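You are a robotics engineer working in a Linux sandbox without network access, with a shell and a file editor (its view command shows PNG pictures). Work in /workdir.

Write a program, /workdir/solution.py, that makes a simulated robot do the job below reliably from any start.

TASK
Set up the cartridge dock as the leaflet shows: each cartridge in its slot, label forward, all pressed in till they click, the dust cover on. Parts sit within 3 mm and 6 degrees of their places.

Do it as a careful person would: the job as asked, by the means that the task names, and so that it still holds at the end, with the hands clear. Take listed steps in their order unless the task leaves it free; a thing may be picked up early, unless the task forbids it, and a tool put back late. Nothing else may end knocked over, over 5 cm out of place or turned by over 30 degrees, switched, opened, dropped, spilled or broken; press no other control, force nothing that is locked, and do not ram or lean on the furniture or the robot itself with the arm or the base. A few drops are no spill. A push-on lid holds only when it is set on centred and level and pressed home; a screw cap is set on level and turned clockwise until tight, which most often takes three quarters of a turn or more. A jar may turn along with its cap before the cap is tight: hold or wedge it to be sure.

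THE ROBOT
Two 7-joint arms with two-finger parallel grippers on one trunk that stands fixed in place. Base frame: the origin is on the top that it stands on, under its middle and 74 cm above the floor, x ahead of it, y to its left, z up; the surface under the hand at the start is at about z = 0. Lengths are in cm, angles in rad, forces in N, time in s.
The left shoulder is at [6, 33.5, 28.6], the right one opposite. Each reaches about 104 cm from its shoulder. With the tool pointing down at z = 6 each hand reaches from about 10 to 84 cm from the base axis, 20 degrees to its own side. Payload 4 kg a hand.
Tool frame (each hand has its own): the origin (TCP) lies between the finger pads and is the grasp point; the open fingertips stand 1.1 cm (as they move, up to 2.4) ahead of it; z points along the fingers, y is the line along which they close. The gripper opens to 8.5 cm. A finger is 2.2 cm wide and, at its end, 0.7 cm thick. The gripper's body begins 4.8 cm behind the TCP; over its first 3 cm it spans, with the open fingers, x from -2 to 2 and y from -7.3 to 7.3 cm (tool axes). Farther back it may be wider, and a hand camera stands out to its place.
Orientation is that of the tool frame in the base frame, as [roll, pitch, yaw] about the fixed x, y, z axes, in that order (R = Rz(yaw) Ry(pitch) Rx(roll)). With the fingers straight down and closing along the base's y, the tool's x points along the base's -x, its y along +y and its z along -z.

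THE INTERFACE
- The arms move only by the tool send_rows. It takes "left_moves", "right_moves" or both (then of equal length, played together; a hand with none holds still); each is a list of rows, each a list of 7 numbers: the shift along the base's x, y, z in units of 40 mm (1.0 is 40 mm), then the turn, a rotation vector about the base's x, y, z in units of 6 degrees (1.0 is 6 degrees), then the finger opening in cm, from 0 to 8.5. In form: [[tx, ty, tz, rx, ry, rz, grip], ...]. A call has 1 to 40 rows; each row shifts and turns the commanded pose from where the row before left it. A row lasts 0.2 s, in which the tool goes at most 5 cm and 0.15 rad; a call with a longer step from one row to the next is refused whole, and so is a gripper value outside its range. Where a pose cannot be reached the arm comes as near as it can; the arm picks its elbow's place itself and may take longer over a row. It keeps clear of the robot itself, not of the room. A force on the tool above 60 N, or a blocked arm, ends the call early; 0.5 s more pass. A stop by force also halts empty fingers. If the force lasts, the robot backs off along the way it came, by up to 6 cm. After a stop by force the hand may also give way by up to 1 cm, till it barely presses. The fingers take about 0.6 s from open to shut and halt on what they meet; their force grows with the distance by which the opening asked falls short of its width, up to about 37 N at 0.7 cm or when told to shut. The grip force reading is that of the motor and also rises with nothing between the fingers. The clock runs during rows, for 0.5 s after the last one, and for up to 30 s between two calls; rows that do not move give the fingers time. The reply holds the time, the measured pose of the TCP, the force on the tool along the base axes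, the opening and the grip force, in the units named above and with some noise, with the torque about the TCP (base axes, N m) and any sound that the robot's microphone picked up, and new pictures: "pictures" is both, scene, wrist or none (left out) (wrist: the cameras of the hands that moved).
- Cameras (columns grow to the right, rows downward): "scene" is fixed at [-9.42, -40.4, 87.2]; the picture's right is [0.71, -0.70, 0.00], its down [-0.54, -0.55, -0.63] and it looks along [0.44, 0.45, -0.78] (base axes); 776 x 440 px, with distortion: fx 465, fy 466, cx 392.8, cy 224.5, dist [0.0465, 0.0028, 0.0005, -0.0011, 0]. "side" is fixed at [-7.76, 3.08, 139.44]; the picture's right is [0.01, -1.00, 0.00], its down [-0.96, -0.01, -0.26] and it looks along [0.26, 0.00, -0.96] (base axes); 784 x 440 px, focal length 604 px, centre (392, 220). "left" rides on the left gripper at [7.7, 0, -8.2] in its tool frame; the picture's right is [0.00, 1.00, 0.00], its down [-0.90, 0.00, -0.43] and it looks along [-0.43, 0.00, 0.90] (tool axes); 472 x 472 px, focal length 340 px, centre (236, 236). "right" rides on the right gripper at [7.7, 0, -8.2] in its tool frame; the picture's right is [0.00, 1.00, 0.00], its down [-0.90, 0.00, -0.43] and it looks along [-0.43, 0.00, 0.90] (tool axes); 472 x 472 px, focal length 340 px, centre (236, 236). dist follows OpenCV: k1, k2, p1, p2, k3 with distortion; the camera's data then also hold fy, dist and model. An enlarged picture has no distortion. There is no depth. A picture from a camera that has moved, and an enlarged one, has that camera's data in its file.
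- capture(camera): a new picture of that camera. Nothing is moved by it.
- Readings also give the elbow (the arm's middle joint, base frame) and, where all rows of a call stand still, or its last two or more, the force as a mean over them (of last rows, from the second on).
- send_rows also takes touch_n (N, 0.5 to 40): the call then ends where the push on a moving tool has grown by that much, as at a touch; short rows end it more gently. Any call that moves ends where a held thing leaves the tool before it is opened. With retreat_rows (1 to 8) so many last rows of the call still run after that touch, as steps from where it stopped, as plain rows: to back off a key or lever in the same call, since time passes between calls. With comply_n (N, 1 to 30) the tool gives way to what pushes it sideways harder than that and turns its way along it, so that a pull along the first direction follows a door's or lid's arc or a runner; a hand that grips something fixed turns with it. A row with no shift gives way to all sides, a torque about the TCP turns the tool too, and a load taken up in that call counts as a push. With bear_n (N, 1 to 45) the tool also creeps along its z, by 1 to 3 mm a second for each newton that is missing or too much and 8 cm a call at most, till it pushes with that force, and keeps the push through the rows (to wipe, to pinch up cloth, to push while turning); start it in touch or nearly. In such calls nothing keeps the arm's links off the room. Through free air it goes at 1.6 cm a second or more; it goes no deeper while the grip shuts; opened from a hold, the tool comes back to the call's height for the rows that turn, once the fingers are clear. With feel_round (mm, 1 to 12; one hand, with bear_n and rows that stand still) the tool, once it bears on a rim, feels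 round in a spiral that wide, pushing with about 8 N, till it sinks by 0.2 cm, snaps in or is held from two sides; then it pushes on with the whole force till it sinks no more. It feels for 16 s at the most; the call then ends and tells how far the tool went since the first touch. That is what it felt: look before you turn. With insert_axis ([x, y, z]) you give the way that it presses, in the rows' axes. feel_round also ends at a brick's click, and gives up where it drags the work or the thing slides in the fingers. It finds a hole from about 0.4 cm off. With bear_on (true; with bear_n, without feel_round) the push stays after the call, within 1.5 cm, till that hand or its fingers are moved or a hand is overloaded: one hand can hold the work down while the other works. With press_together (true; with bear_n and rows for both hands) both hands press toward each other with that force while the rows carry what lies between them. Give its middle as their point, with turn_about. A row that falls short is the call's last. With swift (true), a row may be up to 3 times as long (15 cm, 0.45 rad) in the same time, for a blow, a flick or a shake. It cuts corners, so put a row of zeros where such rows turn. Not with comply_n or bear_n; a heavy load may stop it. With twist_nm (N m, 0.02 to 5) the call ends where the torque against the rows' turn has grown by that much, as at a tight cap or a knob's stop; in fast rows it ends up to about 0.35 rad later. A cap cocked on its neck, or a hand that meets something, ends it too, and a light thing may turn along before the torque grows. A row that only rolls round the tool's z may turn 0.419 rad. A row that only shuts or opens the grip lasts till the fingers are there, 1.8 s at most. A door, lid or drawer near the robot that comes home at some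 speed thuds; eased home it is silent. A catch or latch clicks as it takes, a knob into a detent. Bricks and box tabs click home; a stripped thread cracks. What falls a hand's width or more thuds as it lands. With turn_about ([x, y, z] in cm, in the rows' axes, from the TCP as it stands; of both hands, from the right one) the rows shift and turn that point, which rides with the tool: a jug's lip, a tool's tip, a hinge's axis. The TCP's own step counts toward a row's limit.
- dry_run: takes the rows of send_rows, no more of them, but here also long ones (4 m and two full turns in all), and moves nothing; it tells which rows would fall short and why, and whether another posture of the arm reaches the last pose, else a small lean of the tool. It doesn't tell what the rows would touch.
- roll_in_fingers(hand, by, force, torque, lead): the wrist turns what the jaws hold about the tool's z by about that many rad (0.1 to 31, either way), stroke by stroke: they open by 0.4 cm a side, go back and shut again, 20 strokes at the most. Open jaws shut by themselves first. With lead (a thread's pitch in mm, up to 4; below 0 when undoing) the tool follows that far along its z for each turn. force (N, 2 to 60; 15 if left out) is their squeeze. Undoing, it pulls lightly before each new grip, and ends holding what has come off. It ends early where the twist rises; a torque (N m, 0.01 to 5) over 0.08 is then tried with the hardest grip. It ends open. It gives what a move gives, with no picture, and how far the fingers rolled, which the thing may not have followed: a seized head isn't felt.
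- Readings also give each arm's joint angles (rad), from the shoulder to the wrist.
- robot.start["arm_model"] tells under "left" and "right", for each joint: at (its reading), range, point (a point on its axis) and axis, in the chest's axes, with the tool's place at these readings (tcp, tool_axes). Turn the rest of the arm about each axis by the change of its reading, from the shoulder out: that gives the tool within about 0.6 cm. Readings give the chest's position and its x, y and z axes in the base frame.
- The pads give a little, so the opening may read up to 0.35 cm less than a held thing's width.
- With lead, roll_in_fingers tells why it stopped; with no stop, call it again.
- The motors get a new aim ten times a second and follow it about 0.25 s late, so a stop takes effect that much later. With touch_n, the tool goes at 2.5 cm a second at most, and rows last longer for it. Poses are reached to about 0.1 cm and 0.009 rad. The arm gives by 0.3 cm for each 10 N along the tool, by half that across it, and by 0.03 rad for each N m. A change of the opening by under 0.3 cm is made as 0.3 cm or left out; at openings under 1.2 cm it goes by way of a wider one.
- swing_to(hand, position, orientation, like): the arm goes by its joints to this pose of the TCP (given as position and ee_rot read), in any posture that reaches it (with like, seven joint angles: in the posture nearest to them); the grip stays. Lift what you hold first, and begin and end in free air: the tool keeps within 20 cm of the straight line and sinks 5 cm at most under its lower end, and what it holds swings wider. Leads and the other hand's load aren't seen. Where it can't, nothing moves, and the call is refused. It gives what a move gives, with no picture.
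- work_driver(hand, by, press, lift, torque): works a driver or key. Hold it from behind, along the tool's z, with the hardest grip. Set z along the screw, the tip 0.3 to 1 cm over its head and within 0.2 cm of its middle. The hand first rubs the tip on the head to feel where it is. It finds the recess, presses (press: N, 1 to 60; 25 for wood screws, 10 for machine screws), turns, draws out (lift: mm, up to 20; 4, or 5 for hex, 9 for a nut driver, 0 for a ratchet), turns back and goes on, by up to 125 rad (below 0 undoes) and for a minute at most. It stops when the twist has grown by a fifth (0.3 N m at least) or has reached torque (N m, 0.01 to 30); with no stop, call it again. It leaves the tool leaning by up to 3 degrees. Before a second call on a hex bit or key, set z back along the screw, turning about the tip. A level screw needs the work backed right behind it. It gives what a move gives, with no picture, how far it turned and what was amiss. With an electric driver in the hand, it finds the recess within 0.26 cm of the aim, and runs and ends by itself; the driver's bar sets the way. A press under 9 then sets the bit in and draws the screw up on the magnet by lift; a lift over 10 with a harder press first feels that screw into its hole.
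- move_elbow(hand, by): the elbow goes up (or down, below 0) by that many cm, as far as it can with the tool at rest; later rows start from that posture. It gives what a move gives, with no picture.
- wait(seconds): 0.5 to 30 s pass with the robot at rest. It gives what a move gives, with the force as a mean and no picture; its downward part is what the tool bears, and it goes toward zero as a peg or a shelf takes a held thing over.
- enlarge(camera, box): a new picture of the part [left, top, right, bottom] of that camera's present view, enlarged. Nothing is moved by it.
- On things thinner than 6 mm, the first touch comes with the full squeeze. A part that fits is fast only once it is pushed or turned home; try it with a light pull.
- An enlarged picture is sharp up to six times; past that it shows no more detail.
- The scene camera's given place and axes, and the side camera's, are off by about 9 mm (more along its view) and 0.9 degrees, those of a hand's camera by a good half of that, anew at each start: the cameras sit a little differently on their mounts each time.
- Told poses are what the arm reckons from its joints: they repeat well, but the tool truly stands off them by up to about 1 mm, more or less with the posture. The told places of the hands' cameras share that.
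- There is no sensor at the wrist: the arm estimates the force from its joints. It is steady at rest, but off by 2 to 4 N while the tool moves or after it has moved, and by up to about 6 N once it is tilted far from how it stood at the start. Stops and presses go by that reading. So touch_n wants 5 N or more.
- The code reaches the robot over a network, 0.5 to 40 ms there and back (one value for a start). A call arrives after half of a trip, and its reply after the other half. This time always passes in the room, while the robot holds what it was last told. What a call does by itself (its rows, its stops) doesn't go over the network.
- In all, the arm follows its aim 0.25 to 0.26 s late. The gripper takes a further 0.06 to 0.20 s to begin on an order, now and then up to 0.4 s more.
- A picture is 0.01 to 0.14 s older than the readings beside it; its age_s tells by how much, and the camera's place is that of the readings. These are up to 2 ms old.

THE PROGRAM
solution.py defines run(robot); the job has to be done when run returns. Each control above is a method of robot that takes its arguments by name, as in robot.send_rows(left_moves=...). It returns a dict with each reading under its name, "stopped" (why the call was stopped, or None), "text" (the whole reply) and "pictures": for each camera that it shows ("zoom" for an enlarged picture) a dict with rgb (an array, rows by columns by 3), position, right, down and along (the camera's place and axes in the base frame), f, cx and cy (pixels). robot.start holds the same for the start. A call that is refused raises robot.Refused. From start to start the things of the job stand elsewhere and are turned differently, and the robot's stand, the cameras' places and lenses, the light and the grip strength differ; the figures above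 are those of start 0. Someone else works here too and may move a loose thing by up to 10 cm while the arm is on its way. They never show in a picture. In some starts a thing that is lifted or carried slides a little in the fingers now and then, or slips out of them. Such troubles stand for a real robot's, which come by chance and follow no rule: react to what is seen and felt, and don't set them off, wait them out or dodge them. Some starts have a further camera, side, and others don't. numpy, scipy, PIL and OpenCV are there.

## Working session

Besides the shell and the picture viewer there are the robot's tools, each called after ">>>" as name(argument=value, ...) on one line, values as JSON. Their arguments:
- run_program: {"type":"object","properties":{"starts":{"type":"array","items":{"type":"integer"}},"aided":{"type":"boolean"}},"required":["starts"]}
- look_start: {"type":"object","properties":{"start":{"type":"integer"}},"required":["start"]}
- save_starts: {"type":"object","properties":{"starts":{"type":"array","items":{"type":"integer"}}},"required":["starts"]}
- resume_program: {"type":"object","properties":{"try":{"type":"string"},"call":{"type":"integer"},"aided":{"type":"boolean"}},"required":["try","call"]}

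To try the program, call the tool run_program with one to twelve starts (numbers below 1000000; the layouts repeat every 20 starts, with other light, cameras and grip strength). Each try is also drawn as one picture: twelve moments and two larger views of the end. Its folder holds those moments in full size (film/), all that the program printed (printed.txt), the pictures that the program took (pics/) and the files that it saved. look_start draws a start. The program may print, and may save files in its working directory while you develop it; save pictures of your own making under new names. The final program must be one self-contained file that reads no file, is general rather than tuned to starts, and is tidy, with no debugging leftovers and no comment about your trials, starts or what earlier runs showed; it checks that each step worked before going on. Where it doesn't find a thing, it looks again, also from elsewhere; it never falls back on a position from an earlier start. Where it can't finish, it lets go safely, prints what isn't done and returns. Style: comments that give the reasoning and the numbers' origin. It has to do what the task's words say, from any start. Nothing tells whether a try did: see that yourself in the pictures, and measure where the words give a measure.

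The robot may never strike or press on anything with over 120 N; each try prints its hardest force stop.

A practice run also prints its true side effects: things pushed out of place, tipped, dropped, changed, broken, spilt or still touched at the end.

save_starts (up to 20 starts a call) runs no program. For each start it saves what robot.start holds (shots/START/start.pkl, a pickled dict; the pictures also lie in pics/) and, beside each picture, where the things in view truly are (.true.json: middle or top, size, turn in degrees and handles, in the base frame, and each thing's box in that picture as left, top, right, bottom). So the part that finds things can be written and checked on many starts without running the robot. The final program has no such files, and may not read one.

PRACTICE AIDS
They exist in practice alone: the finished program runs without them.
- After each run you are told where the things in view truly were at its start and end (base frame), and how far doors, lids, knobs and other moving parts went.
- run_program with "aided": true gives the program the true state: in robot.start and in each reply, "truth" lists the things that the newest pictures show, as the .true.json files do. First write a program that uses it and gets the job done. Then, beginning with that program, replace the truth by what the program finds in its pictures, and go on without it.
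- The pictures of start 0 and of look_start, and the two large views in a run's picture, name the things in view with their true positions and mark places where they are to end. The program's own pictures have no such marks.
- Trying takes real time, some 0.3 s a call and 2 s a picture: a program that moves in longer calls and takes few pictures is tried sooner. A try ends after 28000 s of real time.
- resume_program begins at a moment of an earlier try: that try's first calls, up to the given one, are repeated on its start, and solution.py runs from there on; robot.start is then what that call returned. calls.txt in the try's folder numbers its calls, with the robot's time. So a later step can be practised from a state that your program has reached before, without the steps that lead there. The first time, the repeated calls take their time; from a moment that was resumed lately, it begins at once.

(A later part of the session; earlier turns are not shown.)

```bash
cd /workdir && cat src/80_plans.py
```

```text
# ----------------------------------------------------------------------------- choosing grips
# Costs are in the unit of Mover.effort: about one for each radian that the arm has to swing.
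STANDOFF = 8.0      # straight ways in and out are this long; that clears the seated cartridges
PLAY = 1.2          # the fingers open this much wider than a part; half of it where there is no more room
HANDOVER, SET_DOWN = 3.0, 12.0      # what these detours cost


def backed(T, distance):
    """The tool pose T, drawn back along its fingers."""
    return T @ shift(-distance * Z)


def hand_sweep(tools, width, play):
    """The hand's balls on its way in to each of these poses, and closed there."""
    stages = [(width + play, back) for back in (0, 1.5, 4, STANDOFF)] + [(width, 0)]
    return np.concatenate([place_balls(backed(tools, back), hand_balls(round(opening, 1))) for opening, back in stages], axis=-2)


def hand_gap(tools, width, play, boxes):
    """The least gap between that sweep and the boxes; the fingertips alone rule most poses out."""
    gap = gap_to_boxes(place_balls(tools, hand_balls(round(width + play, 1))[[0, 5, FINGER_BALLS, FINGER_BALLS + 5]]), boxes)
    gap[gap > 0] = gap_to_boxes(hand_sweep(tools[gap > 0], width, play), boxes)
    return gap


def tilt_of(tools):
    return np.degrees(np.arccos(np.clip(-tools[..., 2, 2], -1, 1)))


class Planner(Looker):
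    """Chooses by which grips, and with which arms, a part gets from where it is to where it belongs."""

    def resting(self, arm):
        return arm.body(self.rest_posture(arm), 8.5)

    def seating_cost(self, part, pinch, grips, goal):
        """What it costs to press the part home by each of these grips; endless where the hand has no room."""
        goal = self.scene.dock.pose @ goal
        tools, (share, middle) = goal @ grips, pinch.contact(grips)
        cost = tilt_of(tools) / 7.5 + 3 * (1 - share) + 2 * np.linalg.norm(middle[:, :2], axis=1)
        fair = (tilt_of(tools) < 50) & (share > 0.25)
        boxes = self.scene.near(goal[:3, 3], 16, (part,)) + part.boxes(goal)[1:]
        gap = hand_gap(tools[fair], pinch.width, PLAY, boxes)
        cost[fair] += np.where(gap > 0.15, 5 * np.maximum(0.5 - gap, 0), np.inf)
        cost[~fair] = np.inf
        return cost

    def plan_seating(self, arm, part, pinch, grip, start=None):
        """The best way to the dock with this grip: (cost, goal, posture over the goal) or None."""
        plans = []
        for goal in part.goals:
            cost = self.seating_cost(part, pinch, grip[None], goal)[0]
            tool = self.scene.dock.pose @ goal @ grip
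            way = np.isfinite(cost) and self.reach_in(arm, tool, STANDOFF * Z, pinch.width, self.resting(arm.other), start)
            if way:
                plans.append((cost + 0.4 * way[2], goal, way[0]))
        return min(plans, key=lambda plan: plan[0], default=None)

    def seating_grips(self, part):
        """The grips that are good for pressing the part home, the best first: (cost, pinch, grip)."""
        grips = []
        for pinch in part.pinches:
            upright = pinch.grips[tilt_of(pinch.grips) < 35]
            costs = self.seating_cost(part, pinch, upright, part.goals[0])
            grips += [(cost, pinch, grip) for cost, grip in zip(costs, upright) if np.isfinite(cost)]
        return sorted(grips, key=lambda entry: entry[0])

    @staticmethod
    def second_grips(pinch, grip, wanted):
        """Those of the wanted grips that the other hand can take while this grip holds the part."""
        giver, found = hand_sweep(grip, pinch.width, PLAY), []
        count = len(hand_balls(0))
        holding = np.vstack([giver[:count], giver[-count:]])
        for cost, second, other in wanted:
            if len(found) >= 6 and cost > min(found)[0]:
                break
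            if angle_between(grip[:3, 2], other[:3, 2]) > 70:
                taker = hand_sweep(other, second.width, PLAY)
                gap = min(gap_to_balls(taker[:count], holding), 9)
                if gap > 0.25:
                    gap = min(gap_to_balls(taker, holding), gap_to_balls(giver, taker[-count:]))
                if gap > 0.25:
                    found.append((cost + 4 * max(0.8 - gap, 0), len(found), second, other))
        return [(cost, second, other) for cost, _, second, other in sorted(found)]

    def pick_grips(self, part, without):
        """The grips for which there is room round the part, the best first: (cost, pinch, play, grip)."""
        ground = [TABLE, *self.scene.board.boxes(), *part.boxes()[1:]]
        around = self.scene.near(part.pose[:3, 3], 16, (part, self.scene.board, *without))
        found = []
        for pinch in part.pinches:
            grips = pinch.grips[tilt_of(part.pose @ pinch.grips) < 62]
            grips = grips[hand_gap(part.pose @ grips, pinch.width + 0.4 * (len(part.solids) > 1), PLAY, ground) > 0.17]
            share, middle = pinch.contact(grips)
            base = (pinch.cost + 4 * (1 - share) + 0.5 * np.linalg.norm(middle - part.middle, axis=1)
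                    + tilt_of(part.pose @ grips) / 20)
            for play in (PLAY, PLAY / 2):
                gap = hand_gap(part.pose @ grips, pinch.width, play, around)
                cost = base + 5 * np.maximum(0.6 - gap, 0) + 1.5 * (play < PLAY)
                # After a setback the choice is shaken up, so that the same grip is not tried over and over.
                cost += self.random.uniform(0, 0.5 * part.setbacks, len(cost))
                found += [(cost[i], pinch, play, grips[i]) for i in np.flatnonzero(gap > 0.1)]
        return sorted(found, key=lambda entry: entry[0])

    def plan_pick(self, part, without=(), aside=False):
        """The best way to take a part, counting what follows: (cost, arm, pinch, play, grip, posture) or None."""
        wanted, plans, tried = [] if aside else self.seating_grips(part), [], {}
        for cost, pinch, play, grip in self.pick_grips(part, without):
            if plans and cost + 2 > min(plan[0] for plan in plans):
                break
            # Grips that differ only in where the pads lie are reached alike, so the best three will do.
            kind = (id(pinch), grip[:3, :3].round(2).tobytes())
            ways = tried.setdefault(kind, [0, {}])
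            ways[0] += 1
            if ways[0] > 3:
                continue
            tool = part.pose @ grip
            for arm in self.arms:
                if arm not in ways[1]:
                    ways[1][arm] = self.reach_in(arm, tool, -STANDOFF * tool[:3, 2], pinch.width + play, self.resting(arm.other))
            if not any(ways[1].values()):
                continue
            second = self.second_grips(pinch, grip, wanted)
            detour = 0 if aside else HANDOVER + 1 + second[0][0] if second else SET_DOWN
            for arm, way in ways[1].items():
                if way:
                    direct = None if aside else self.plan_seating(arm, part, pinch, grip, way[0])
                    plans.append((cost + 0.5 * way[2] + min(detour, direct[0] if direct else np.inf), arm, pinch, play, grip))
        return min(plans, key=lambda plan: plan[0], default=None)

    def free_places(self, part, xs, ys):
        """Places on the board or the bare table, with the room round each, the roomiest first."""
        places = np.array([(x, y, 0) for x in xs for y in ys], float)
        off = np.array([self.scene.off_board(place) for place in places])
        places[:, 2] = np.where(off < 0, BOARD_TOP, 0)
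        room = gap_to_boxes(np.pad(places + Z, ((0, 0), (0, 1)))[:, None], self.scene.boxes((part, self.scene.board)) + ROOM)
        room = np.minimum(room, np.abs(off) + 1)
        return [(places[i], room[i]) for i in np.argsort(-room)]

    def plan_handover(self, giver):
        """Where and how the hands meet: (cost, pinch, grip, the giver's posture) or None."""
        part, taker, plans = giver.held, giver.other, []
        # They meet low and beside the dock, so that a part that slips out falls on to open ground.
        places = [place + 15 * Z for place, _ in self.free_places(part, (32, 38), range(-20, 21, 4))[:1]]
        places.append(np.array([35, 0, 21]))
        seconds = self.second_grips(giver.pinch, giver.grip, self.seating_grips(part))
        for (cost, pinch, grip), place in itertools.product(seconds[:6], places):
            onward = self.plan_seating(taker, part, pinch, grip, self.rest_posture(taker))
            if not onward or (plans and cost + place[2] / 3 > min(plan[0] for plan in plans) - 4):
                continue
            # The hands slant down towards each other, each from its own side.
            a, b = giver.grip[:3, 2], grip[:3, 2]
            opposed = angle_between(a, b) > 150
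            between = frame(a - b, grip[:3, 0] if opposed else -a - b)
            for yaw, lean in itertools.product((0, -30, 30, -60, 60), range(0, 360, 45) if opposed else (0, -30, 30)):
                T = shift(place) @ turn(Z, yaw + 90 + 90 * giver.side) @ turn(Y, lean) @ np.linalg.inv(between)
                giving, taking = T @ giver.grip, T @ grip
                if min(hand_gap(np.array([giving, taking]), 4, 0, self.obstacles(giver))) < 1.5:
                    continue
                first = self.reach_in(giver, giving, -STANDOFF * giving[:3, 2], giver.gap, self.resting(taker))
                second = first and self.reach_in(taker, taking, -STANDOFF * taking[:3, 2], pinch.width + PLAY,
                                                 self.behind_fingers(giver, first[1]), self.rest_posture(taker))
                if second:
                    swings = first[2] + second[2] + np.abs(second[1] - onward[2]).max()
                    plans.append((cost + place[2] / 3 + 0.5 * swings, pinch, grip, first[1]))
        return min(plans, key=lambda plan: plan[0], default=None)

    @staticmethod
    def behind_fingers(arm, q):
        """The arm without its fingers, for checks where second_grips has seen to those."""
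        links, hand = arm.balls(q[None])
        return np.vstack([arm.foot, links[0], hand[0, 2 * FINGER_BALLS:]])

    def plan_set_down(self, arm, away_from=None):
        """A free place and a steady attitude for the held part: (its pose, the posture over it) or None."""
        part = arm.held
        size = np.linalg.norm(part.vertices[:, :2], axis=1).max()
        places = [place for place, room in self.free_places(part, range(20, 50, 3), range(-48, 49, 3))
                  if room > size + 1.5 and (away_from is None or np.linalg.norm(place - away_from) > size + 12)]
        places = sorted(places[:40], key=lambda place: np.linalg.norm(place - arm.tool[:3, 3]))[:12:3]
        # The lower its middle, the steadier it lies; upright is worth 1.5 cm, since that may spare a handover.
        faces = [np.eye(4), turn(X, 180), turn(X, 90), turn(X, -90), turn(Y, 90), turn(Y, -90)]
        faces.sort(key=lambda face: (face[2, :3] @ part.middle - part.lowest(face)) - 1.5 * face[2, 2])
        for face, place in itertools.product(faces, places):
            poses = np.array([shift(place - part.lowest(face) * Z) @ turn(Z, yaw) @ face for yaw in range(0, 360, 30)])
            boxes = [TABLE, *self.scene.near(place, 20, (part,))]
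            poses = poses[(hand_gap(poses @ arm.grip, arm.pinch.width, PLAY, boxes) > 0.05) & (tilt_of(poses @ arm.grip) < 80)]
            ways = [(T, self.reach_in(arm, T @ arm.grip, STANDOFF * Z, arm.gap, self.resting(arm.other))) for T in poses]
            if ways := [(way[2], T, way[0]) for T, way in ways if way]:
                return min(ways, key=lambda way: way[0])[1:]
        return None
```

```bash
cd /workdir && cat src/90_work.py; cat t4.py
```

```text
# ----------------------------------------------------------------------------- doing the job
TOUCH = 8       # N; the force reading is off by up to 4 N while the tool moves
PRESS = 25      # N; the latches take at less, and the fingers hold more
TRIES = 12      # setbacks allowed for each part


class Worker(Planner):
    """Brings the parts home one by one. Each step is chosen from the present state, so any step can be redone."""

    def hold(self, arm, part, pinch, grip):
        if part.arm:
            part.arm.held = None
        part.arm, arm.held, arm.pinch, arm.grip = arm, part, pinch, grip

    def let_go(self, arm):
        """Opens the fingers and backs out along them."""
        if arm.held:
            arm.held.arm, arm.held = None, None
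        arm.way_out = backed(arm.tool, STANDOFF)
        self.fingers(arm, arm.pinch.width + PLAY)
        self.back_out(arm)

    def back_out(self, arm):
        if arm.way_out is not None:
            goal, arm.way_out = arm.way_out, None
            self.rows(arm, goal, step=1.5)

    def take(self, arm, part, pinch, play, grip, other=None):
        """Goes in to a part, on the table or in the other hand, and closes the fingers on it."""
        tool = part.pose @ grip
        way = self.reach_in(arm, tool, -STANDOFF * tool[:3, 2], pinch.width + play, other, margin=0.5)
        if not way:
            raise Setback(f"the {arm.name} hand cannot reach the {part.name}")
        self.swing(arm, way[0])
        self.fingers(arm, pinch.width + play)
        arm.way_out = arm.tool
        self.confirm(part, self.snap(arm))
        self.line(arm, backed(part.pose @ grip, 3.5), step=1.0, touch_n=TOUCH)
        self.confirm(part, self.snap(arm))
        tool = part.pose @ grip
        # The table's height is known better than the part's, so the fingertips are kept off it.
        lift = 0.2 - gap_to_boxes(place_balls(tool, hand_balls(round(pinch.width, 1))), [TABLE, *self.scene.board.boxes()])
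        tool = shift(max(lift, 0) * Z) @ tool
        self.line(arm, backed(tool, 3))
        self.line(arm, tool, step=0.5, touch_n=TOUCH)
        grip = np.linalg.solve(part.pose, tool)
        self.rows(arm, opening=0, still=3)
        if abs(arm.gap - pinch.width) > 0.35:
            gap = arm.gap
            self.fingers(arm, pinch.width + play)
            raise Setback(f"the fingers closed to {gap:.1f} cm instead of {pinch.width:.1f} cm")
        self.hold(arm, part, pinch, grip)

    def pick(self, part, plan):
        _, arm, pinch, play, grip = plan
        self.rest(arm.other)
        self.take(arm, part, pinch, play, grip)
        arm.way_out = shift(STANDOFF * Z) @ arm.tool
        for goal in part.goals:
            # What already stands in its place is pressed again, not pulled: it may be latched after all.
            off = np.linalg.solve(self.scene.dock.pose @ goal, part.pose)
            if np.linalg.norm(off[:2, 3]) < 0.5 and off[2, 3] < part.travel + 0.3 and apart(off, np.eye(4))[1] < 12:
                return self.press(arm, goal)
        if self.rows(arm, shift(2.5 * Z) @ arm.tool, step=0.5, touch_n=2 * TOUCH)["stopped"]:
            self.let_go(arm)
            raise Setback(f"the {part.name} did not come up")
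        self.line(arm, arm.way_out, step=1.5)
        arm.way_out = None
        self.check_grip(arm, self.snap(arm))

    def fetch(self, part):
        """Picks a part up, or else the loose neighbour that is in the fingers' way, and sets that aside."""
        self.locate(part)
        for other in self.scene.loose():
            if other.pose is None and other.hint is not None:
                with contextlib.suppress(Setback):
                    self.locate(other)
        if part.pose is None:
            return
        plan = self.plan_pick(part)
        if plan:
            return self.pick(part, plan)
        others = [other for other in self.scene.loose() if other is not part and other.pose is not None]
        for other in sorted(others, key=lambda other: gap_to_boxes(np.append(part.pose[:3, 3], 0)[None], other.boxes()))[:3]:
            if self.plan_pick(part, without=(other,)):
                self.locate(other)
                if plan := self.plan_pick(other, aside=True):
                    self.pick(other, plan)
                    return self.set_down(other.arm, part.hint if part.pose is None else part.pose[:3, 3])
        raise Setback(f"there is no room for the fingers round the {part.name}")

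    def hand_over(self, giver, plan):
        (_, pinch, grip, q), part, taker = plan, giver.held, giver.other
        self.rest(taker)
        self.swing(giver, q)
        self.check_grip(giver, self.snap(giver))
        self.take(taker, part, pinch, PLAY, grip, self.behind_fingers(giver, giver.q))
        taker.way_out = None
        self.let_go(giver)
        self.rest(giver)
        self.check_grip(taker, self.snap(taker))

    def set_down(self, arm, away_from=None):
        plan = self.plan_set_down(arm, away_from)
        if not plan:
            raise Setback(f"there is no place to set the {arm.held.name} down")
        self.rest(arm.other)
        self.swing(arm, plan[1])
        self.check_grip(arm, self.snap(arm))
        arm.way_out, tool = arm.tool, plan[0] @ arm.grip
        self.line(arm, shift(3 * Z) @ tool, step=1.0, touch_n=TOUCH)
        self.rows(arm, shift(-0.1 * Z) @ tool, step=0.3, touch_n=6)
        self.let_go(arm)

    def insert(self, arm, plan):
        (_, goal, q), part = plan, arm.held
        self.rest(arm.other)
        self.swing(arm, q)
        view = self.snap(arm)
        self.check_grip(arm, view)
        planned = self.scene.dock.pose
        if not self.scene.follow_dock([view]):
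            self.refind_dock()
            if apart(planned, self.scene.dock.pose)[0] > 0.5:
                return
            self.rest(arm.other)
            self.swing(arm, q)
            self.check_grip(arm, self.snap(arm))
        if not np.isfinite(self.seating_cost(part, arm.pinch, arm.grip[None], goal)[0]):
            return
        arm.way_out = shift(STANDOFF * Z) @ self.scene.dock.pose @ goal @ arm.grip
        self.line(arm, arm.way_out)
        self.line(arm, shift((part.travel + 1.5) * Z) @ self.scene.dock.pose @ goal @ arm.grip, step=1.0, touch_n=TOUCH)
        self.check_grip(arm, self.snap(arm))
        self.line(arm, shift((part.travel + 0.3) * Z) @ self.scene.dock.pose @ goal @ arm.grip, step=0.4, touch_n=TOUCH)
        self.press(arm, goal)

    def press(self, arm, goal):
        """Feels for the opening, presses the part home, and lets go only if it went home."""
        part = arm.held
        reply = self.rows(arm, still=2, bear_n=PRESS, feel_round=min(4 + 2 * part.misses, 8), insert_axis=[0, 0, -1])
        clicked = any(line.startswith("heard") and ("snap" in line or "click" in line) for line in reply["text"].splitlines())
        proud = (part.pose - self.scene.dock.pose @ goal)[2, 3]
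        if arm.gap < arm.pinch.width - 0.4 or not (clicked or (proud < 0.2 and (part.misses or not part.clicks))):
            part.misses += 1
            raise Setback(f"the {part.name} did not go home: {proud:.1f} cm proud")
        part.seat = goal
        self.let_go(arm)
        self.scene.move_dock(self.scene.dock.pose)

    def check_dock(self):
        """Looks the dock over; a part that is not in its place counts as loose again. Tells if all are."""
        views = self.inspect(self.scene.dock.pose[:3, 3] + 3 * Z, 26)
        if not self.scene.follow_dock(views):
            self.refind_dock()
            views = self.inspect(self.scene.dock.pose[:3, 3] + 3 * Z, 26)
        seated = [part for part in self.scene.parts if part.seat is not None]
        covered = self.scene.parts[-1] in seated
        for part in seated[-1:] if covered else seated:
            blockers = self.scene.blockers(part, part.pose)
            T = fit(part, part.pose, views, (0.6, 0.4, 0.3, 0.2, 0.15), blockers)
            if apart(T, part.pose)[0] > 0.3 or self.scene.missing(part, views):
                part.seat, part.pose = None, T
                raise Setback(f"the {part.name} is not in its place")

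    def step(self, part):
        """Does the next thing that this part needs."""
        for arm in self.arms:
            if arm.held and arm.held is not part:
                return self.set_down(arm)
        arm = part.arm
        if arm is None:
            if part is self.scene.parts[-1]:
                self.check_dock()
            return self.fetch(part)
        # After every second miss the grip is suspect, and the part is taken afresh.
        if part.misses and part.misses % 2 == 0 and part.misses != part.retaken:
            part.retaken = part.misses
            return self.set_down(arm)
        direct = self.plan_seating(arm, part, arm.pinch, arm.grip)
        if not direct or direct[0] > HANDOVER + 3:
            if meeting := self.plan_handover(arm):
                return self.hand_over(arm, meeting)
        return self.insert(arm, direct) if direct else self.set_down(arm)

    def recover(self):
        """Takes stock after a setback and brings both hands into free air."""
        self.call("wait", seconds=1.0)
        for arm in self.arms:
            if arm.held and arm.gap < arm.pinch.width - 0.4:
                part = arm.held
                part.hint, part.pose, part.arm, arm.held = part.pose[:3, 3] * [1, 1, 0] + 2 * Z, None, None, None
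            self.back_out(arm)

    def attempt(self, action, *arguments):
        """Runs a step; tells whether it went through."""
        try:
            action(*arguments)
            return True
        except Setback as setback:
            print(f"Setback: {setback}.")
            with contextlib.suppress(Setback):
                self.recover()
            return False

    def work(self):
        if not any(self.attempt(self.get_bearings) for _ in range(3)):
            return
        for _ in range(150):
            part = next((part for part in self.scene.parts if part.seat is None), None)
            if part is None:
                if self.attempt(self.check_dock):
                    return
            elif not self.attempt(self.step, part):
                part.setbacks += 1
                if part.setbacks > TRIES:
                    return

    def finish(self):
        """Leaves nothing in the hands and both hands clear."""
        for arm in self.arms:
            if arm.held:
                any(self.attempt(self.set_down, arm) or not arm.held for _ in range(2))
            self.attempt(self.rest, arm)


def run(robot):
    worker = Worker(robot)
    try:
        worker.work()
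    finally:
        worker.finish()
    undone = [part.name for part in worker.scene.parts if part.seat is None]
    print("Not done: " + ", ".join(undone) + "." if undone else "The dock is set up.")
from dev import *
import k as S,time,sys
from fake import Fake
class F(Fake):
    def send_rows(s,**k):
        o=Fake.send_rows(s,**k)
        for h in s.ch:
            if h+'_moves' in k and k[h+'_moves'][-1][6]==0: o[h+'_finger_gap']=s.width
        o['text']='heard: snap'; return o
class W(S.Worker):
    def snap(s,a): pass
    def confirm(s,*a): pass
    def check_grip(s,*a): pass
    def locate(s,p): pass
    def check_dock(s): pass
    def take(s,arm,part,pinch,play,grip,other=None):
        s.robot.width=pinch.width; sh,mid=pinch.contact(grip[None])
        s.log+=f" {arm.name[0]}:w{pinch.width:.1f} t{S.tilt_of(part.pose@grip):.0f} a{sh[0]:.1f}{' narrow' if play<1 else ''}"
        super().take(arm,part,pinch,play,grip,other)
    def press(s,arm,goal):
        s.line(arm,s.scene.dock.pose@goal@arm.grip); s.log+=f' ins t{S.tilt_of(arm.tool):.0f}'; super().press(arm,goal)
    def set_down(s,*a): s.log+=' SETDOWN'; super().set_down(*a)
    def fetch(s,p): s.log+='\n   '+p.name[:3]; super().fetch(p)
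def make(s):
    r=F(s,S,False); w=W(r); d=pickle.load(open(f'tmp/scene{s}.pkl','rb')); sc=w.scene; w.log=''
    for t in [sc.dock,sc.board,sc.leaflet,*sc.parts]: t.pose=d['poses'].get(t.name)
    for size,T in d['holders']: h=S.make_holder(size); h.pose=T; sc.holders.append(h)
    sc.follow_dock=lambda *a:True; w.get_bearings=lambda:None; return w
if __name__=='__main__':
  for s in map(int,sys.argv[1:]):
    w=make(s); t0=time.time(); w.work(); w.finish(); print(s,round(w.robot.t),'cpu',round(time.time()-t0),w.log.replace('\n   ',' |'),flush=True)
```

```bash
cd /workdir && cat src/50_views.py src/55_fit.py
```

```text
# ----------------------------------------------------------------------------- pictures
# Hue of each plastic once white is balanced, how far it may stray, and the saturations between which it
# begins to count. Blue has to beat the board (up to 0.38) and orange the wooden table (up to 0.48).
COLOURS = {"purple": (267, 22, 0.15, 0.28), "yellow": (49, 14, 0.42, 0.60), "green": (128, 40, 0.10, 0.22),
           "red": (-2, 13, 0.30, 0.48), "blue": (226, 17, 0.37, 0.50), "orange": (17, 16, 0.34, 0.56),
           "pink": (-24, 17, 0.18, 0.32)}


def ramp(value, zero, one):
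    return np.clip((value - zero) / (one - zero), 0, 1)


def hidden(eye, points, boxes):
    """Which points lie behind one of the boxes, seen from the eye."""
    covered = np.zeros((points - eye).shape[:-1], bool)
    for T, size in boxes:
        start, way = (eye - T[:3, 3]) @ T[:3, :3], (points - eye) @ T[:3, :3] + 1e-9
        middle, half = -start / way, np.asarray(size) / 2 / np.abs(way)
        near, far = middle - half, middle + half
        enter = np.maximum(np.maximum(near[..., 0], near[..., 1]), near[..., 2])
        leave = np.minimum(np.minimum(far[..., 0], far[..., 1]), far[..., 2])
        covered |= (enter < leave) & (enter < 0.993) & (leave > 0)
    return covered


class View:
    """One picture from a hand camera, with all that is needed to measure in it."""

    def __init__(self, picture, arm):
        self.arm, self.tool, self.rgb = arm, arm.tool, picture["rgb"]
        axes = np.column_stack([picture["right"], picture["down"], picture["along"]])
        self.told = pose(Rot.from_matrix(axes).as_matrix(), picture["position"])
        self.f, self.middle = picture["f"], np.array([picture["cx"], picture["cy"]]) - 0.5
        links, hand = (balls[0] for balls in arm.balls())
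        self.fingers = np.split(hand[:2 * FINGER_BALLS], 2)
        self.robot = np.vstack([links, arm.foot, arm.other.body(), MAST])
        self.develop()

    def develop(self):
        """Applies the camera's white balance and its place."""
        self.image = cv2.GaussianBlur(self.rgb.astype(np.float32), (0, 0), 0.8) / self.arm.white.astype(np.float32)
        self.tones = {}
        self.place()

    def place(self):
        """Applies the camera's place on its mount and blanks out the robot."""
        self.camera = shift(self.arm.offset) @ self.told @ self.arm.mount
        self.eye = self.camera[:3, 3]
        self.clear = np.zeros(self.rgb.shape[:2], np.uint8)
        self.clear[2:-20, 2:-2] = 1         # the palm shows in the lowest rows
        for balls in [*self.robot[:, None], *(part for finger in self.fingers for part in np.split(finger, [29]))]:
            balls = balls[self.depth(balls[:, :3]) > balls[:, 3]]
            if len(balls):
                rim = balls[:, None, :3] + (balls[:, None, 3:] + 0.08) * (circle(12) @ self.camera[:3, :2].T)
                self.paint(self.clear, rim.reshape(-1, 3), 0)

    def paint(self, mask, points, value):
        cv2.fillConvexPoly(mask, cv2.convexHull(self.project(points).round().astype(np.int32)), value)

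    def depth(self, points):
        return (points - self.eye) @ self.camera[:3, 2]

    def project(self, points):
        local = (points - self.eye) @ self.camera[:3, :3]
        return (local[..., :2] / np.maximum(local[..., 2:], 0.5) * self.f + self.middle).astype(np.float32)

    def rays(self, pixels):
        return np.concatenate([(pixels - self.middle) / self.f, np.ones(pixels.shape[:-1] + (1,))], axis=-1)

    @staticmethod
    def sample(image, pixels):
        values = cv2.remap(image, pixels.reshape(-1, pixels.shape[-2], 2), None, cv2.INTER_LINEAR)
        return values.reshape(pixels.shape[:-1] + image.shape[2:])

    def sees(self, points):
        return self.sample(self.clear, self.project(points)) > 0

    def tone(self, name):
        """A map, from 0 to 1, of how much each pixel looks like this material."""
        if name not in self.tones:
            self.tones[name] = self.classify(name).astype(np.float32)
        return self.tones[name]

    def classify(self, name):
        r, g, b = cv2.split(self.image)
        if name == "value":
            return np.maximum(np.maximum(r, g), b)
        if name == "least":
            return np.minimum(np.minimum(r, g), b)
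        if name == "hue":
            return np.degrees(np.arctan2(0.866 * (g - b), r - (g + b) / 2))
        if name == "saturation":    # the 0.03 keeps the grain of black things from passing for colour
            return (self.tone("value") - self.tone("least")) / (self.tone("value") + 0.03)
        if name == "shade":         # brightness against the surroundings, over 5 cm at the table's distance
            size, value = int(5 * self.f / max(self.eye[2] - 2, 12)) | 1, self.tone("value")
            around = cv2.morphologyEx(value, cv2.MORPH_CLOSE, np.ones((size, size)))
            return value / np.maximum(around, 0.7 * np.percentile(value[::8, ::8], 65))
        saturation = self.tone("saturation")
        if name in COLOURS or name == "board":
            hue, spread, low, high = COLOURS.get(name, (216, 25, 0.08, 0.22))
            match = ramp(np.abs((self.tone("hue") - hue + 180) % 360 - 180), spread, spread * 0.6) * ramp(saturation, low, high)
            return match if name == "board" else np.maximum(match, self.tone("dim"))
        if name == "dim":           # a side face takes on the colour of what is near it, so it counts neither way
            return 0.5 * ramp(self.tone("shade"), 0.8, 0.65) * ramp(saturation, 0.15, 0.3)
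        grey = ramp(saturation, 0.30, 0.16)
        if name == "black":
            # A shadow is as dark as glossy black plastic, but it keeps its colour. Where two colours meet,
            # they mix to a thin grey line, which the opening removes.
            black = np.maximum(ramp(self.tone("shade"), 0.85, 0.62) * grey,
                               ramp(self.tone("shade"), 0.52, 0.34) * ramp(saturation, 0.55, 0.4))
            return cv2.morphologyEx(black, cv2.MORPH_OPEN, np.ones((3, 3)))
        if name == "glass":         # the cover pulls whatever lies behind it towards a middle grey
            return cv2.GaussianBlur(1.5 - 3.5 * saturation - 3 * np.maximum(self.tone("least") - 0.5, 0), (0, 0), 1.0)
        if name == "pit":           # a small hole that is darker still than the black plastic round it
            value = cv2.GaussianBlur(self.tone("value"), (0, 0), 1.0)
            size = int(1.1 * self.f / max(self.eye[2] - 2, 12)) | 1
            return ramp(value / (cv2.morphologyEx(value, cv2.MORPH_CLOSE, np.ones((size, size))) + 1e-3), 0.9, 0.65)
        if name == "hole":
            return ramp(self.tone("shade"), 0.9, 0.6)
        if name == "metal":         # the stick's plug; what is black may be a socket that hides it
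            return np.maximum(self.tone("pale"), 0.5 * self.tone("black"))
        if name == "pale":
            return np.maximum(grey * ramp(self.tone("value"), 0.25, 0.42), self.tone("dim"))
        return grey * ramp(self.tone("least"), 0.40, 0.62)      # white


def balance(views):
    """The colour of white in these views. The white deck may be overexposed; the blue board never is."""
    pixels = np.vstack([view.rgb[::4, ::4][view.clear[::4, ::4] > 0] for view in views]).astype(float)
    order = np.argsort((pixels[:, 2] + 1) / (pixels[:, 0] + 1))
    board = np.median(pixels[order[int(0.86 * len(order)):int(0.97 * len(order))]], axis=0)
    return board / [0.478, 0.596, 0.75]     # the board's colour, measured against the deck

# ----------------------------------------------------------------------------- fitting models to pictures
ANY, FLAT = (0, 1, 2, 3, 4, 5), (0, 1, 5)       # which shifts (0-2) and turns (3-5) a fit may use


def patches(view, thing, T):
    """The thing's patches of one colour: their corners, their solid, and the colour that they show, if it is known.

    The faces of coloured plastic are lit so unequally that each one is taken by itself.
    """
    eye = np.linalg.solve(T, np.append(view.eye, 1))[:3]
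    for solid in thing.outlined:
        if solid.tone not in COLOURS:
            yield apply(T, solid.vertices), solid, None
        for normal, face in solid.faces if solid.tone in COLOURS or solid.tone == "black" else ():
            # The sides of black things are too dark to tell from each other.
            if unit(eye - face[0]) @ normal > 0.2 and (solid.tone != "black" or T[2, :3] @ normal > 0.6):
                spots = apply(T, solid.spots[solid.normals @ normal > 0])
                pixels = view.project(spots)
                seen = view.sees(spots)
                matching = seen & (view.sample(view.tone(solid.tone), pixels) > 0.4)
                if matching.sum() > max(2, 0.4 * seen.sum()):
                    yield apply(T, face), solid, np.median(view.sample(view.image, pixels)[matching], axis=0)


def trace(view, vertices, tone, own, reach, blockers):
    """Looks across a patch's outline for its edge in the picture, up to reach cm to each side.

    Gives, for each visible point of the outline: the point, the normal of the plane through the eye and the
    edge, the point's distance from that plane, how sure that distance is, and whether an edge was found.
    """
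    if view.depth(vertices).min() < 1.5:
        return np.zeros((0, 9))
    pixels = view.project(vertices)
    ring = cv2.convexHull(pixels, returnPoints=False)[:, 0]
    ring = np.append(ring, ring[0])
    sides = np.diff(pixels[ring], axis=0)
    arc = np.concatenate([[0], np.cumsum(np.linalg.norm(sides, axis=1))])
    count = int(np.clip(arc[-1] / 5, 8, 120))
    side, share = np.divmod(np.interp((np.arange(count) + 0.5) / count * arc[-1], arc, np.arange(len(arc))), 1)
    side = side.astype(int)
    points = vertices[ring[side]] + share[:, None] * (vertices[ring[side + 1]] - vertices[ring[side]])
    visible = view.sees(points) & ~hidden(view.eye, points, blockers)
    if not visible.any():
        return np.zeros((0, 9))
    points, along = points[visible], unit(sides[side[visible]])
    outward, at, scale = along[:, ::-1] * [1, -1], view.project(points), view.f / view.depth(points)
    width = int(np.clip(reach * scale.mean(), 2, 60))
    steps = np.arange(-width - 4, width + 5)
    lines = (at[:, None] + outward[:, None] * steps[:, None]).astype(np.float32)
    colour, clear = view.sample(view.image, lines), view.sample(view.clear, lines)
    if own is None:
        match = view.sample(view.tone(tone), lines)
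    else:       # across one face, shading changes the colour by up to a fifth
        match = ramp(np.linalg.norm(colour - own, axis=2) / np.linalg.norm(own), 0.35, 0.1)
    # The edge is where the colour changes fastest, among the places where the patch ends.
    ends = np.clip(match[:, :-6] - match[:, 6:], 0, 1) * clear[:, :-6] * clear[:, 6:]
    strength = np.linalg.norm(colour[:, 4:-2] - colour[:, 2:-4], axis=2) * np.sqrt(ends)
    k = 1 + (strength * np.exp(-0.5 * (steps[3:-3] / (width + 2)) ** 2))[:, 1:-1].argmax(axis=1)
    before, peak, after = (strength[np.arange(len(k)), k + i] for i in (-1, 0, 1))
    offset = steps[3:-3][k] + np.clip(0.5 * (after - before) / np.maximum(2 * peak - before - after, 1e-6), -1, 1)
    found = (peak > 0.008) & (ends[np.arange(len(k)), k] > 0.2) & (np.abs(offset) < width + 0.5)
    edge = at + outward * offset[:, None]
    normals = unit(np.cross(view.rays(edge), view.rays(edge + along))) @ view.camera[:3, :3].T
    # An edge is good to about half a pixel; the arm's told pose and the models add 0.3 mm.
    return np.column_stack([points, normals, ((points - view.eye) * normals).sum(axis=1), np.hypot(0.5 / scale, 0.03), found])


def trace_thing(view, thing, T, reach, blockers):
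    own = thing.boxes(T, opaque=True)
    return np.vstack([np.zeros((0, 9))] + [
        trace(view, vertices, solid.tone, colour, reach, list(blockers) + (own[1:] if solid is thing.body else own[:1]))
        for vertices, solid, colour in patches(view, thing, T)])


def leverage(edges, origin):
    """How each edge distance changes with a small shift and turn of the thing, in the axes of origin."""
    normals = edges[:, 3:6] @ origin[:3, :3]
    return np.hstack([normals, np.cross((edges[:, :3] - origin[:3, 3]) @ origin[:3, :3], normals)])


def robust_step(J, edges, reach, damping):
    """The least-squares step that brings the outlines on to their edges, deaf to stray edges."""
    distance, sigma, found = edges[:, 6:].T
    step = np.zeros(J.shape[1])
    for tolerance in (reach / 2, reach / 3, reach / 5, reach / 5):
        weight = found / sigma ** 2 / (1 + ((distance + J @ step) / np.maximum(1.5 * sigma, tolerance)) ** 2) ** 2
        step = -np.linalg.solve(J.T @ (J * weight[:, None]) + np.diag(damping), J.T @ (weight * distance))
    return step


def fit(thing, T, views, reaches, blockers=(), free=ANY, axes=None):
    """Moves the pose T until the thing's outlines lie on the edges in the views."""
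    free = list(free)
    for reach in reaches:
        edges = np.vstack([trace_thing(view, thing, T, reach, blockers) for view in views])
        origin = pose(axes, T[:3, 3])
        step = np.zeros(6)
        step[free] = robust_step(leverage(edges, origin)[:, free], edges, reach, np.array([20, 20, 20, 150, 150, 150])[free])
        T = origin @ twist(step) @ np.linalg.inv(origin) @ T
    return T


def support(thing, T, views, blockers=()):
    """The share of the visible outline that lies on an edge, and how many of its points are visible."""
    edges = np.vstack([trace_thing(view, thing, T, 0.3, blockers) for view in views])
    good = (edges[:, 8] > 0) & (np.abs(edges[:, 6]) < 2.5 * edges[:, 7])
    return good.sum() / max(len(edges), 1), len(edges)


def evidence(thing, poses, views, blockers=()):
    """For each pose: the area in cm² that shows the right material less twice the area that doesn't, and all area."""
    gain, seen = np.zeros(len(poses)), np.zeros(len(poses))
    R, origins = poses[:, :3, :3], poses[:, None, :3, 3]
    for solid in [*thing.solids, *thing.marks]:
        if solid.tone in ("glass", None):
            continue
        points = solid.spots @ R.transpose(0, 2, 1) + origins
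        others = [other.box for other in thing.solids if other is not solid and other.tone not in ("hole", "glass")]
        for view in views:
            eye = (view.eye - origins) @ R
            area = np.maximum((solid.normals * unit(eye - solid.spots)).sum(axis=-1), 0) * view.sees(points)
            if area.any():
                area *= ~hidden(eye, solid.spots, others) & ~hidden(view.eye, points, blockers)
                area *= view.f / 10 / np.maximum(view.depth(origins), 20)       # near views count for more
                gain += (area * (3 * view.sample(view.tone(solid.tone), view.project(points)) - 2)).sum(axis=1)
                seen += area.sum(axis=1)
    return gain, seen


def calibrate(dock, views):
    """Finds the dock's pose together with each camera's place on its mount and each arm's offset."""
    arms = list(dict.fromkeys(view.arm for view in views))
    for reach in (1.8, 1.4, 1.0, 0.7, 0.5, 0.3, 0.2, 0.15):
        edges, J, origin = [], [], shift(dock.pose[:3, 3])
        for view in views:
            edges.append(trace_thing(view, dock, dock.pose, reach, ()))
            moved = leverage(edges[-1], origin)
            own = -np.hstack([leverage(edges[-1], view.camera), moved[:, :2]])
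            J.append(np.hstack([moved[:, FLAT], *(own * (arm is view.arm) for arm in arms)]))
        damping = [1, 1, 150] + [20, 20, 20, 4e4, 4e4, 4e4, 500, 500] * len(arms)
        step = robust_step(np.vstack(J), np.vstack(edges), reach, damping)
        dock.pose = origin @ twist([step[0], step[1], 0, 0, 0, step[2]]) @ np.linalg.inv(origin) @ dock.pose
        for arm, change in zip(arms, step[3:].reshape(-1, 8)):
            arm.mount = arm.mount @ twist(change)
            arm.correct(np.append(change[6:], 0))
        for view in views:
            view.place()
```

```bash
cd /workdir && cat src/60_scene.py
```

```text
# ----------------------------------------------------------------------------- finding things
def table_grid(step, z):
    """Points over all of the table that the hands can reach."""
    x, y = np.meshgrid(np.arange(4, 66, step), np.arange(-59, 60, step), indexing="ij")
    return np.stack([x, y, np.full(x.shape, z)], axis=-1)


def unexplained(view, things):
    """The pixels of a view that show neither the robot nor one of these things; the bare deck counts as free."""
    mask = np.ones_like(view.clear)
    solids = [(thing.pose @ solid.box[0], solid.size, thing.name == "dock" and solid is thing.body)
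              for thing in things for solid in thing.solids if solid.tone != "glass"]
    for T, size, free in sorted(solids + [(*box, False) for box in ROOM[3:]], key=lambda solid: solid[0][2, 3]):
        points = apply(T, corners((0, 0, 0), np.add(size, -0.2 if free else 0.2)))
        if view.depth(points).min() > 1:
            view.paint(mask, points, int(free))
    return mask & view.clear


def match_plan(views, tone, z, step, weight, radius, yaws, known=()):
    """Lays a pattern, weight(x, y), on the views as seen from above at the height z.

    Gives the best score at each grid point (1 is a full match), and the poses that go with them.
    """
    grid = table_grid(step, z)
    total, count = np.zeros((2,) + grid.shape[:2], np.float32)
    for view in views:
        pixels = view.project(grid)
        seen = view.sample(unexplained(view, known), pixels)
        total += seen * (2 * view.sample(view.tone(tone), pixels) - 1)
        count += seen
    plan, n = total / np.maximum(count, 1), int(radius / step)
    around = np.stack([*np.mgrid[-n:n + 1, -n:n + 1] * step, np.zeros((2 * n + 1,) * 2)], axis=-1)
    scores = []
    for yaw in yaws:
        kernel = weight(*np.moveaxis(apply(turn(Z, -yaw), around), -1, 0)[:2]).astype(np.float32)
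        scores.append(cv2.filter2D(plan, -1, kernel / np.abs(kernel).sum(), borderType=cv2.BORDER_CONSTANT))
    best = np.argmax(scores, axis=0)
    return np.max(scores, axis=0), lambda i: shift(grid.reshape(-1, 3)[i]) @ turn(Z, yaws[best.flat[i]])


def beyond(x, y, size):
    """How far points lie outside a rectangle round the origin; below 0 they are inside."""
    return np.maximum(np.abs(x) - size[0] / 2, np.abs(y) - size[1] / 2)


def blobs(views, masks, part, count):
    """The places on and over the table where the views agree on a patch of the part's material."""
    grid = np.array([table_grid(0.7, z) for z in np.arange(0.7, 11.5, 0.7)])
    total, seen = np.zeros((2,) + grid.shape[:3], np.float32)
    for view, mask in zip(views, masks):
        width = 0.3 * part.body.size.max() * view.f / max(view.eye[2] - 2, 12) / 4
        patch = cv2.resize(ramp(view.tone(part.body.tone), 0.5, 1) * mask, None, fx=0.25, fy=0.25, interpolation=cv2.INTER_AREA)
        response = cv2.GaussianBlur(patch, (0, 0), width) - cv2.GaussianBlur(patch, (0, 0), 2.5 * width)
        pixels = view.project(grid)
        there = view.sample(view.clear, pixels)
        total += there * np.sqrt(np.maximum(view.sample(response, (pixels - 1.5) / 4), 0))
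        seen += there
    score = total / (seen + 0.7)
    tops = np.flatnonzero((score == ndimage.maximum_filter(score, (9, 7, 7))) & (score > 0.1))
    return grid.reshape(-1, 3)[tops[np.argsort(-score.flat[tops])[:count]]]


# Poses to start a fit from: each face up, level or leaning by 30 degrees, at every 15 degrees round.
ATTITUDES = np.array([turn(Z, yaw) @ lean @ face for face in (np.eye(4), turn(X, 90), turn(Y, 90))
                      for lean in (np.eye(4), turn(X, 30), turn(X, -30), turn(Y, 30), turn(Y, -30))
                      for yaw in range(0, 180, 15)])


def unlike(part, poses, count):
    """The first few poses whose bodies point in different directions, by 25 degrees or more."""
    size = part.body.size
    axes = poses[:, :3, :3][..., np.abs(np.log(size / np.median(size))) > 0.1]
    chosen, left = [], np.ones(len(poses), bool)
    while left.any() and len(chosen) < count:
        chosen.append(left.argmax())
        left &= np.abs((axes * axes[chosen[-1]]).sum(axis=1)).min(axis=1) < 0.9
    return poses[chosen]


class Scene:
    """What is known of the things on the table."""

    def __init__(self):
        self.parts, self.holders = make_parts(), []
        self.dock, self.board, self.leaflet = make_dock(), make_board(), make_leaflet()

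    def things(self, without=()):
        return [thing for thing in [self.dock, self.board, self.leaflet, *self.holders, *self.parts]
                if thing.pose is not None and thing not in without]

    def loose(self):
        return [part for part in self.parts if part.seat is None and part.arm is None]

    def boxes(self, without=(), opaque=False):
        return [box for thing in self.things(without) for box in thing.boxes(opaque=opaque)]

    def near(self, place, distance, without=(), opaque=False):
        ball = np.append(place, 0)[None]
        return [box for box in self.boxes(without, opaque) if gap_to_boxes(ball, [box]) < distance]

    def blockers(self, thing, T):
        """The boxes that may hide a part of this thing from a camera above."""
        return self.near(T[:3, 3], 6 + np.linalg.norm(thing.vertices, axis=1).max(), (thing, self.board), opaque=True)

    def move_dock(self, T):
        self.dock.pose = T
        for part in self.parts:
            if part.seat is not None:
                part.pose = T @ part.seat

    def find_dock(self, views):
        """The white deck with its six slots, which lie off its middle and so tell which way round it stands."""
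        def pattern(x, y):
            slot = np.min([beyond(x - sx, y - sy, (1.1, 3.5)) for sx, sy, _ in SLOTS], axis=0) < 0
            out = beyond(x, y, self.dock.body.size)
            return np.select([slot, out < 0, out < 2], [-3, 1, -1])

        scores, place = match_plan(views, "white", DECK, 0.4, pattern, 17, np.arange(0, 360, 5))
        return place(scores.argmax()) if scores.max() > 0.3 else None

    def follow_dock(self, views, T=None, reaches=(0.6, 0.4, 0.2, 0.15)):
        """The dock stands loose, so its pose is measured anew before it is used. Tells whether it was there."""
        T = self.dock.pose if T is None else T
        blockers = [(T @ np.linalg.solve(self.dock.pose, box[0]), box[1]) if part.seat is not None else box
                    for part in self.parts if part.pose is not None for box in part.boxes(opaque=True)]
        T = fit(self.dock, T, views, reaches, blockers, FLAT)
        share, count = support(self.dock, T, views, blockers)
        if share > 0.5 and count > 30:
            self.move_dock(T)
        return share > 0.5 and count > 30

    def find_board(self, views):
        def pattern(x, y):
            out = beyond(x, y, self.board.body.size)
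            return -np.sign(out) * (np.abs(out) < 3)

        scores, place = match_plan(views, "board", BOARD_TOP, 0.6, pattern, 42, np.arange(-90, 90, 3))
        self.board.pose = fit(self.board, place(scores.argmax()), views, (1.5, 0.8, 0.4, 0.2), self.dock.boxes(), FLAT)

    def off_board(self, place):
        """How far a place lies outside the board's edge; below 0 it is on the board."""
        return beyond(*apply(np.linalg.inv(self.board.pose), place)[:2], self.board.body.size)

    def find_leaflet(self, views):
        """It stands beyond the board and leans back by 27 degrees."""
        poses = np.array([shift((x, y, 0)) @ turn(Y, 27) for x in np.arange(46, 56, 2) for y in np.arange(-30, 40, 2)])
        gain, seen = evidence(self.leaflet, poses, views)
        T = fit(self.leaflet, poses[(gain + seen / 2).argmax()], views, (3, 3, 2, 1.5, 0.8, 0.4), free=FLAT)
        self.leaflet.pose = T if support(self.leaflet, T, views)[0] > 0.3 else None

    def find_holders(self, views):
        """The black frames that are fixed square on the board: one size for cartridges and one for the stick."""
        # What was taken for a holder and now lies within a lying part was that part's plug.
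        lying = [box for part in self.loose() if part.pose is not None and part.pose[2, 2] < 0.7 for box in part.boxes()]
        self.holders = [holder for holder in self.holders if not self.missing(holder, views)
                        and gap_to_boxes(np.append(holder.pose[:3, 3] - 0.4 * Z, 0)[None], lying) > 0]
        yaw = np.degrees(np.arctan2(self.board.pose[1, 0], self.board.pose[0, 0]))
        for size in ((2.8, 4.8), (1.9, 2.8)):
            def pattern(x, y):
                out = beyond(x, y, size)
                return np.select([out < -0.9, out < -0.7, out < 0, out < 0.7], [-1, 0, 1, -0.5])

            known = self.things((self.board, self.leaflet))
            scores, place = match_plan(views, "black", HOLDER_TOP, 0.2, pattern, 3.6, (yaw, yaw + 90), known)
            tops = np.flatnonzero((scores == ndimage.maximum_filter(scores, 13)) & (scores > 0.15))
            for top in tops[np.argsort(-scores.flat[tops])][:12]:
                holder, T = make_holder(size), place(top)
                if self.off_board(T[:3, 3]) < -1 and all(apart(T, other.pose)[0] > 2.5 for other in self.holders):
                    blockers = self.blockers(holder, T)
                    T = fit(holder, T, views, (0.5, 0.3, 0.2), blockers, free=(0, 1))
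                    share, count = support(holder, T, views, blockers)
                    if share > 0.5 and count > 40 and evidence(holder, T[None], views, blockers)[0][0] > 0:
                        holder.pose = T
                        self.holders.append(holder)

    def missing(self, thing, views):
        """Whether the views show the thing's place plainly, and the thing is not there."""
        (gain,), (seen,) = evidence(thing, thing.pose[None], views, self.blockers(thing, thing.pose))
        return seen > 0.6 * np.sort(thing.body.size)[:2].prod() and gain < -0.8 * seen

    def turn_right(self, part, T, views, blockers):
        """Of the poses that give the same outline, the one that the plug, label or hole speaks for."""
        poses = T @ part.twins
        gain, seen = evidence(part, poses, views, blockers)
        # Where the pictures leave it open, the part is taken to stand upright, and turned as in the dock.
        score = gain + seen.max() * (0.004 * poses[:, 2, 2] + 0.002 * poses[:, :3, 0] @ self.dock.pose[:3, 0])
        return poses[(score - 99 * (part.lowest(poses) < -1.5)).argmax()]

    def rate(self, part, T, views, blockers):
        """How well a pose explains the views; 0 if the part is not plainly there."""
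        (gain,), (seen,) = evidence(part, T[None], views, blockers)
        share, count = support(part, T, views, blockers)
        return (gain + seen / 2) * share if share > 0.45 and count > 15 and gain > 0 and part.lowest(T) > -0.7 else 0

    def examine(self, part, centre, views):
        """The best pose for a part near this centre, and its rating."""
        blockers = self.blockers(part, shift(centre))
        nearest = sorted(views, key=lambda view: view.depth(centre))[:4]
        # A rough match of the colours comes first: the attitudes in turn with the place.
        for step in (0.7, 0.35):
            poses = (shift(centre) @ ATTITUDES[:, None] @ part.twins).reshape(-1, 4, 4)
            gain = evidence(part, poses, nearest)[0] + 3 * poses[:, 2, 2] - 99 * (part.lowest(poses) < -1.5)
            poses = poses[np.argsort(-gain)]
            level = np.abs(poses[:, 2, :3]).max(axis=1) > 0.99
            poses = np.vstack([unlike(part, poses[level], 3), unlike(part, poses[~level], 3)])
            poses = np.array([shift(d) for d in itertools.product((-step, 0, step), repeat=3)]) @ poses[:, None]
            gain = evidence(part, poses.reshape(-1, 4, 4), nearest)[0].reshape(len(poses), -1)
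            poses = poses[np.arange(len(poses)), gain.argmax(axis=1)]
            centre = poses[gain.max(axis=1).argmax(), :3, 3]
        poses = [fit(part, T, views, (0.8,), blockers, free=(0, 1, 2)) for T in poses]
        if part.pose is not None and np.linalg.norm(part.pose[:3, 3] - centre) < 2:
            poses.append(part.pose)
        best, rating = None, 0
        for T in poses:
            T = self.turn_right(part, fit(part, T, views, (0.8, 0.6, 0.5, 0.4), blockers), views, blockers)
            T = fit(part, T, views, (0.3, 0.2, 0.2), blockers)
            if (new := self.rate(part, T, views, blockers)) > rating:
                best, rating = T, new
        return best, rating

    def search(self, part, views):
        """Looks for a part all over these views. Gives the likely places if it was not found."""
        black = part.body.tone == "black"
        known = [thing for thing in self.things((part, self.board)) if black or thing in self.parts]
        centres = list(blobs(views, [unexplained(view, known) for view in views], part, 4 if black else 2))
        # The leaflet shows the parts as well.
        drawn = self.leaflet.boxes() if self.leaflet.pose is not None else []
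        centres = [centre for centre in centres if gap_to_boxes(np.append(centre, 0.4)[None], drawn) > 0]
        if part.pose is not None:
            centres.sort(key=lambda centre: np.linalg.norm(centre - part.pose[:3, 3]) > 2.5)
            if not self.missing(part, views):
                centres = [centre for centre in centres if np.linalg.norm(centre - part.pose[:3, 3]) < 2.5][:1]
                centres.append(part.pose[:3, 3])
        found, solid = [], [TABLE, *self.boxes((part,))]
        for centre in centres:
            showing = [view for view in views if view.sees(centre + corners((0, 0, 0), 2)).mean() > 0.3]
            T, rating = self.examine(part, centre, showing) if len(showing) > 1 else (None, 0)
            # A true find rests on something.
            if (rating and gap_to_boxes(np.append(T[:3, 3], 0.2)[None], drawn) > 0
                    and gap_to_boxes(np.pad(apply(T, part.vertices), ((0, 0), (0, 1))), solid) < 0.7):
                found.append((rating / len(showing), T, showing))
                if part.pose is not None and apart(T, part.pose)[0] < 1:
                    break
        if found:
            _, part.pose, part.views = max(found, key=lambda find: find[0])
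            return []
        if part.pose is not None and self.missing(part, views):
            part.pose, part.hint = None, part.pose[:3, 3]
        return centres

    def review(self, views, target=None):
        """Brings the loose parts up to date, all of them or those round a target. Gives places for the unfound."""
        # Black things come last, as plugs and holders have to be told from them; the cover's handle before the knob.
        places = {}
        for black in (False, True):
            for part in self.loose()[::-1]:
                if (part.body.tone == "black") == black and (
                        target is None or part.pose is None or np.linalg.norm(part.pose[:3, 3] - target) < 11
                        or self.missing(part, views)):
                    places[part] = self.search(part, views)
            if not black:
                self.find_holders(views)
        return places
```

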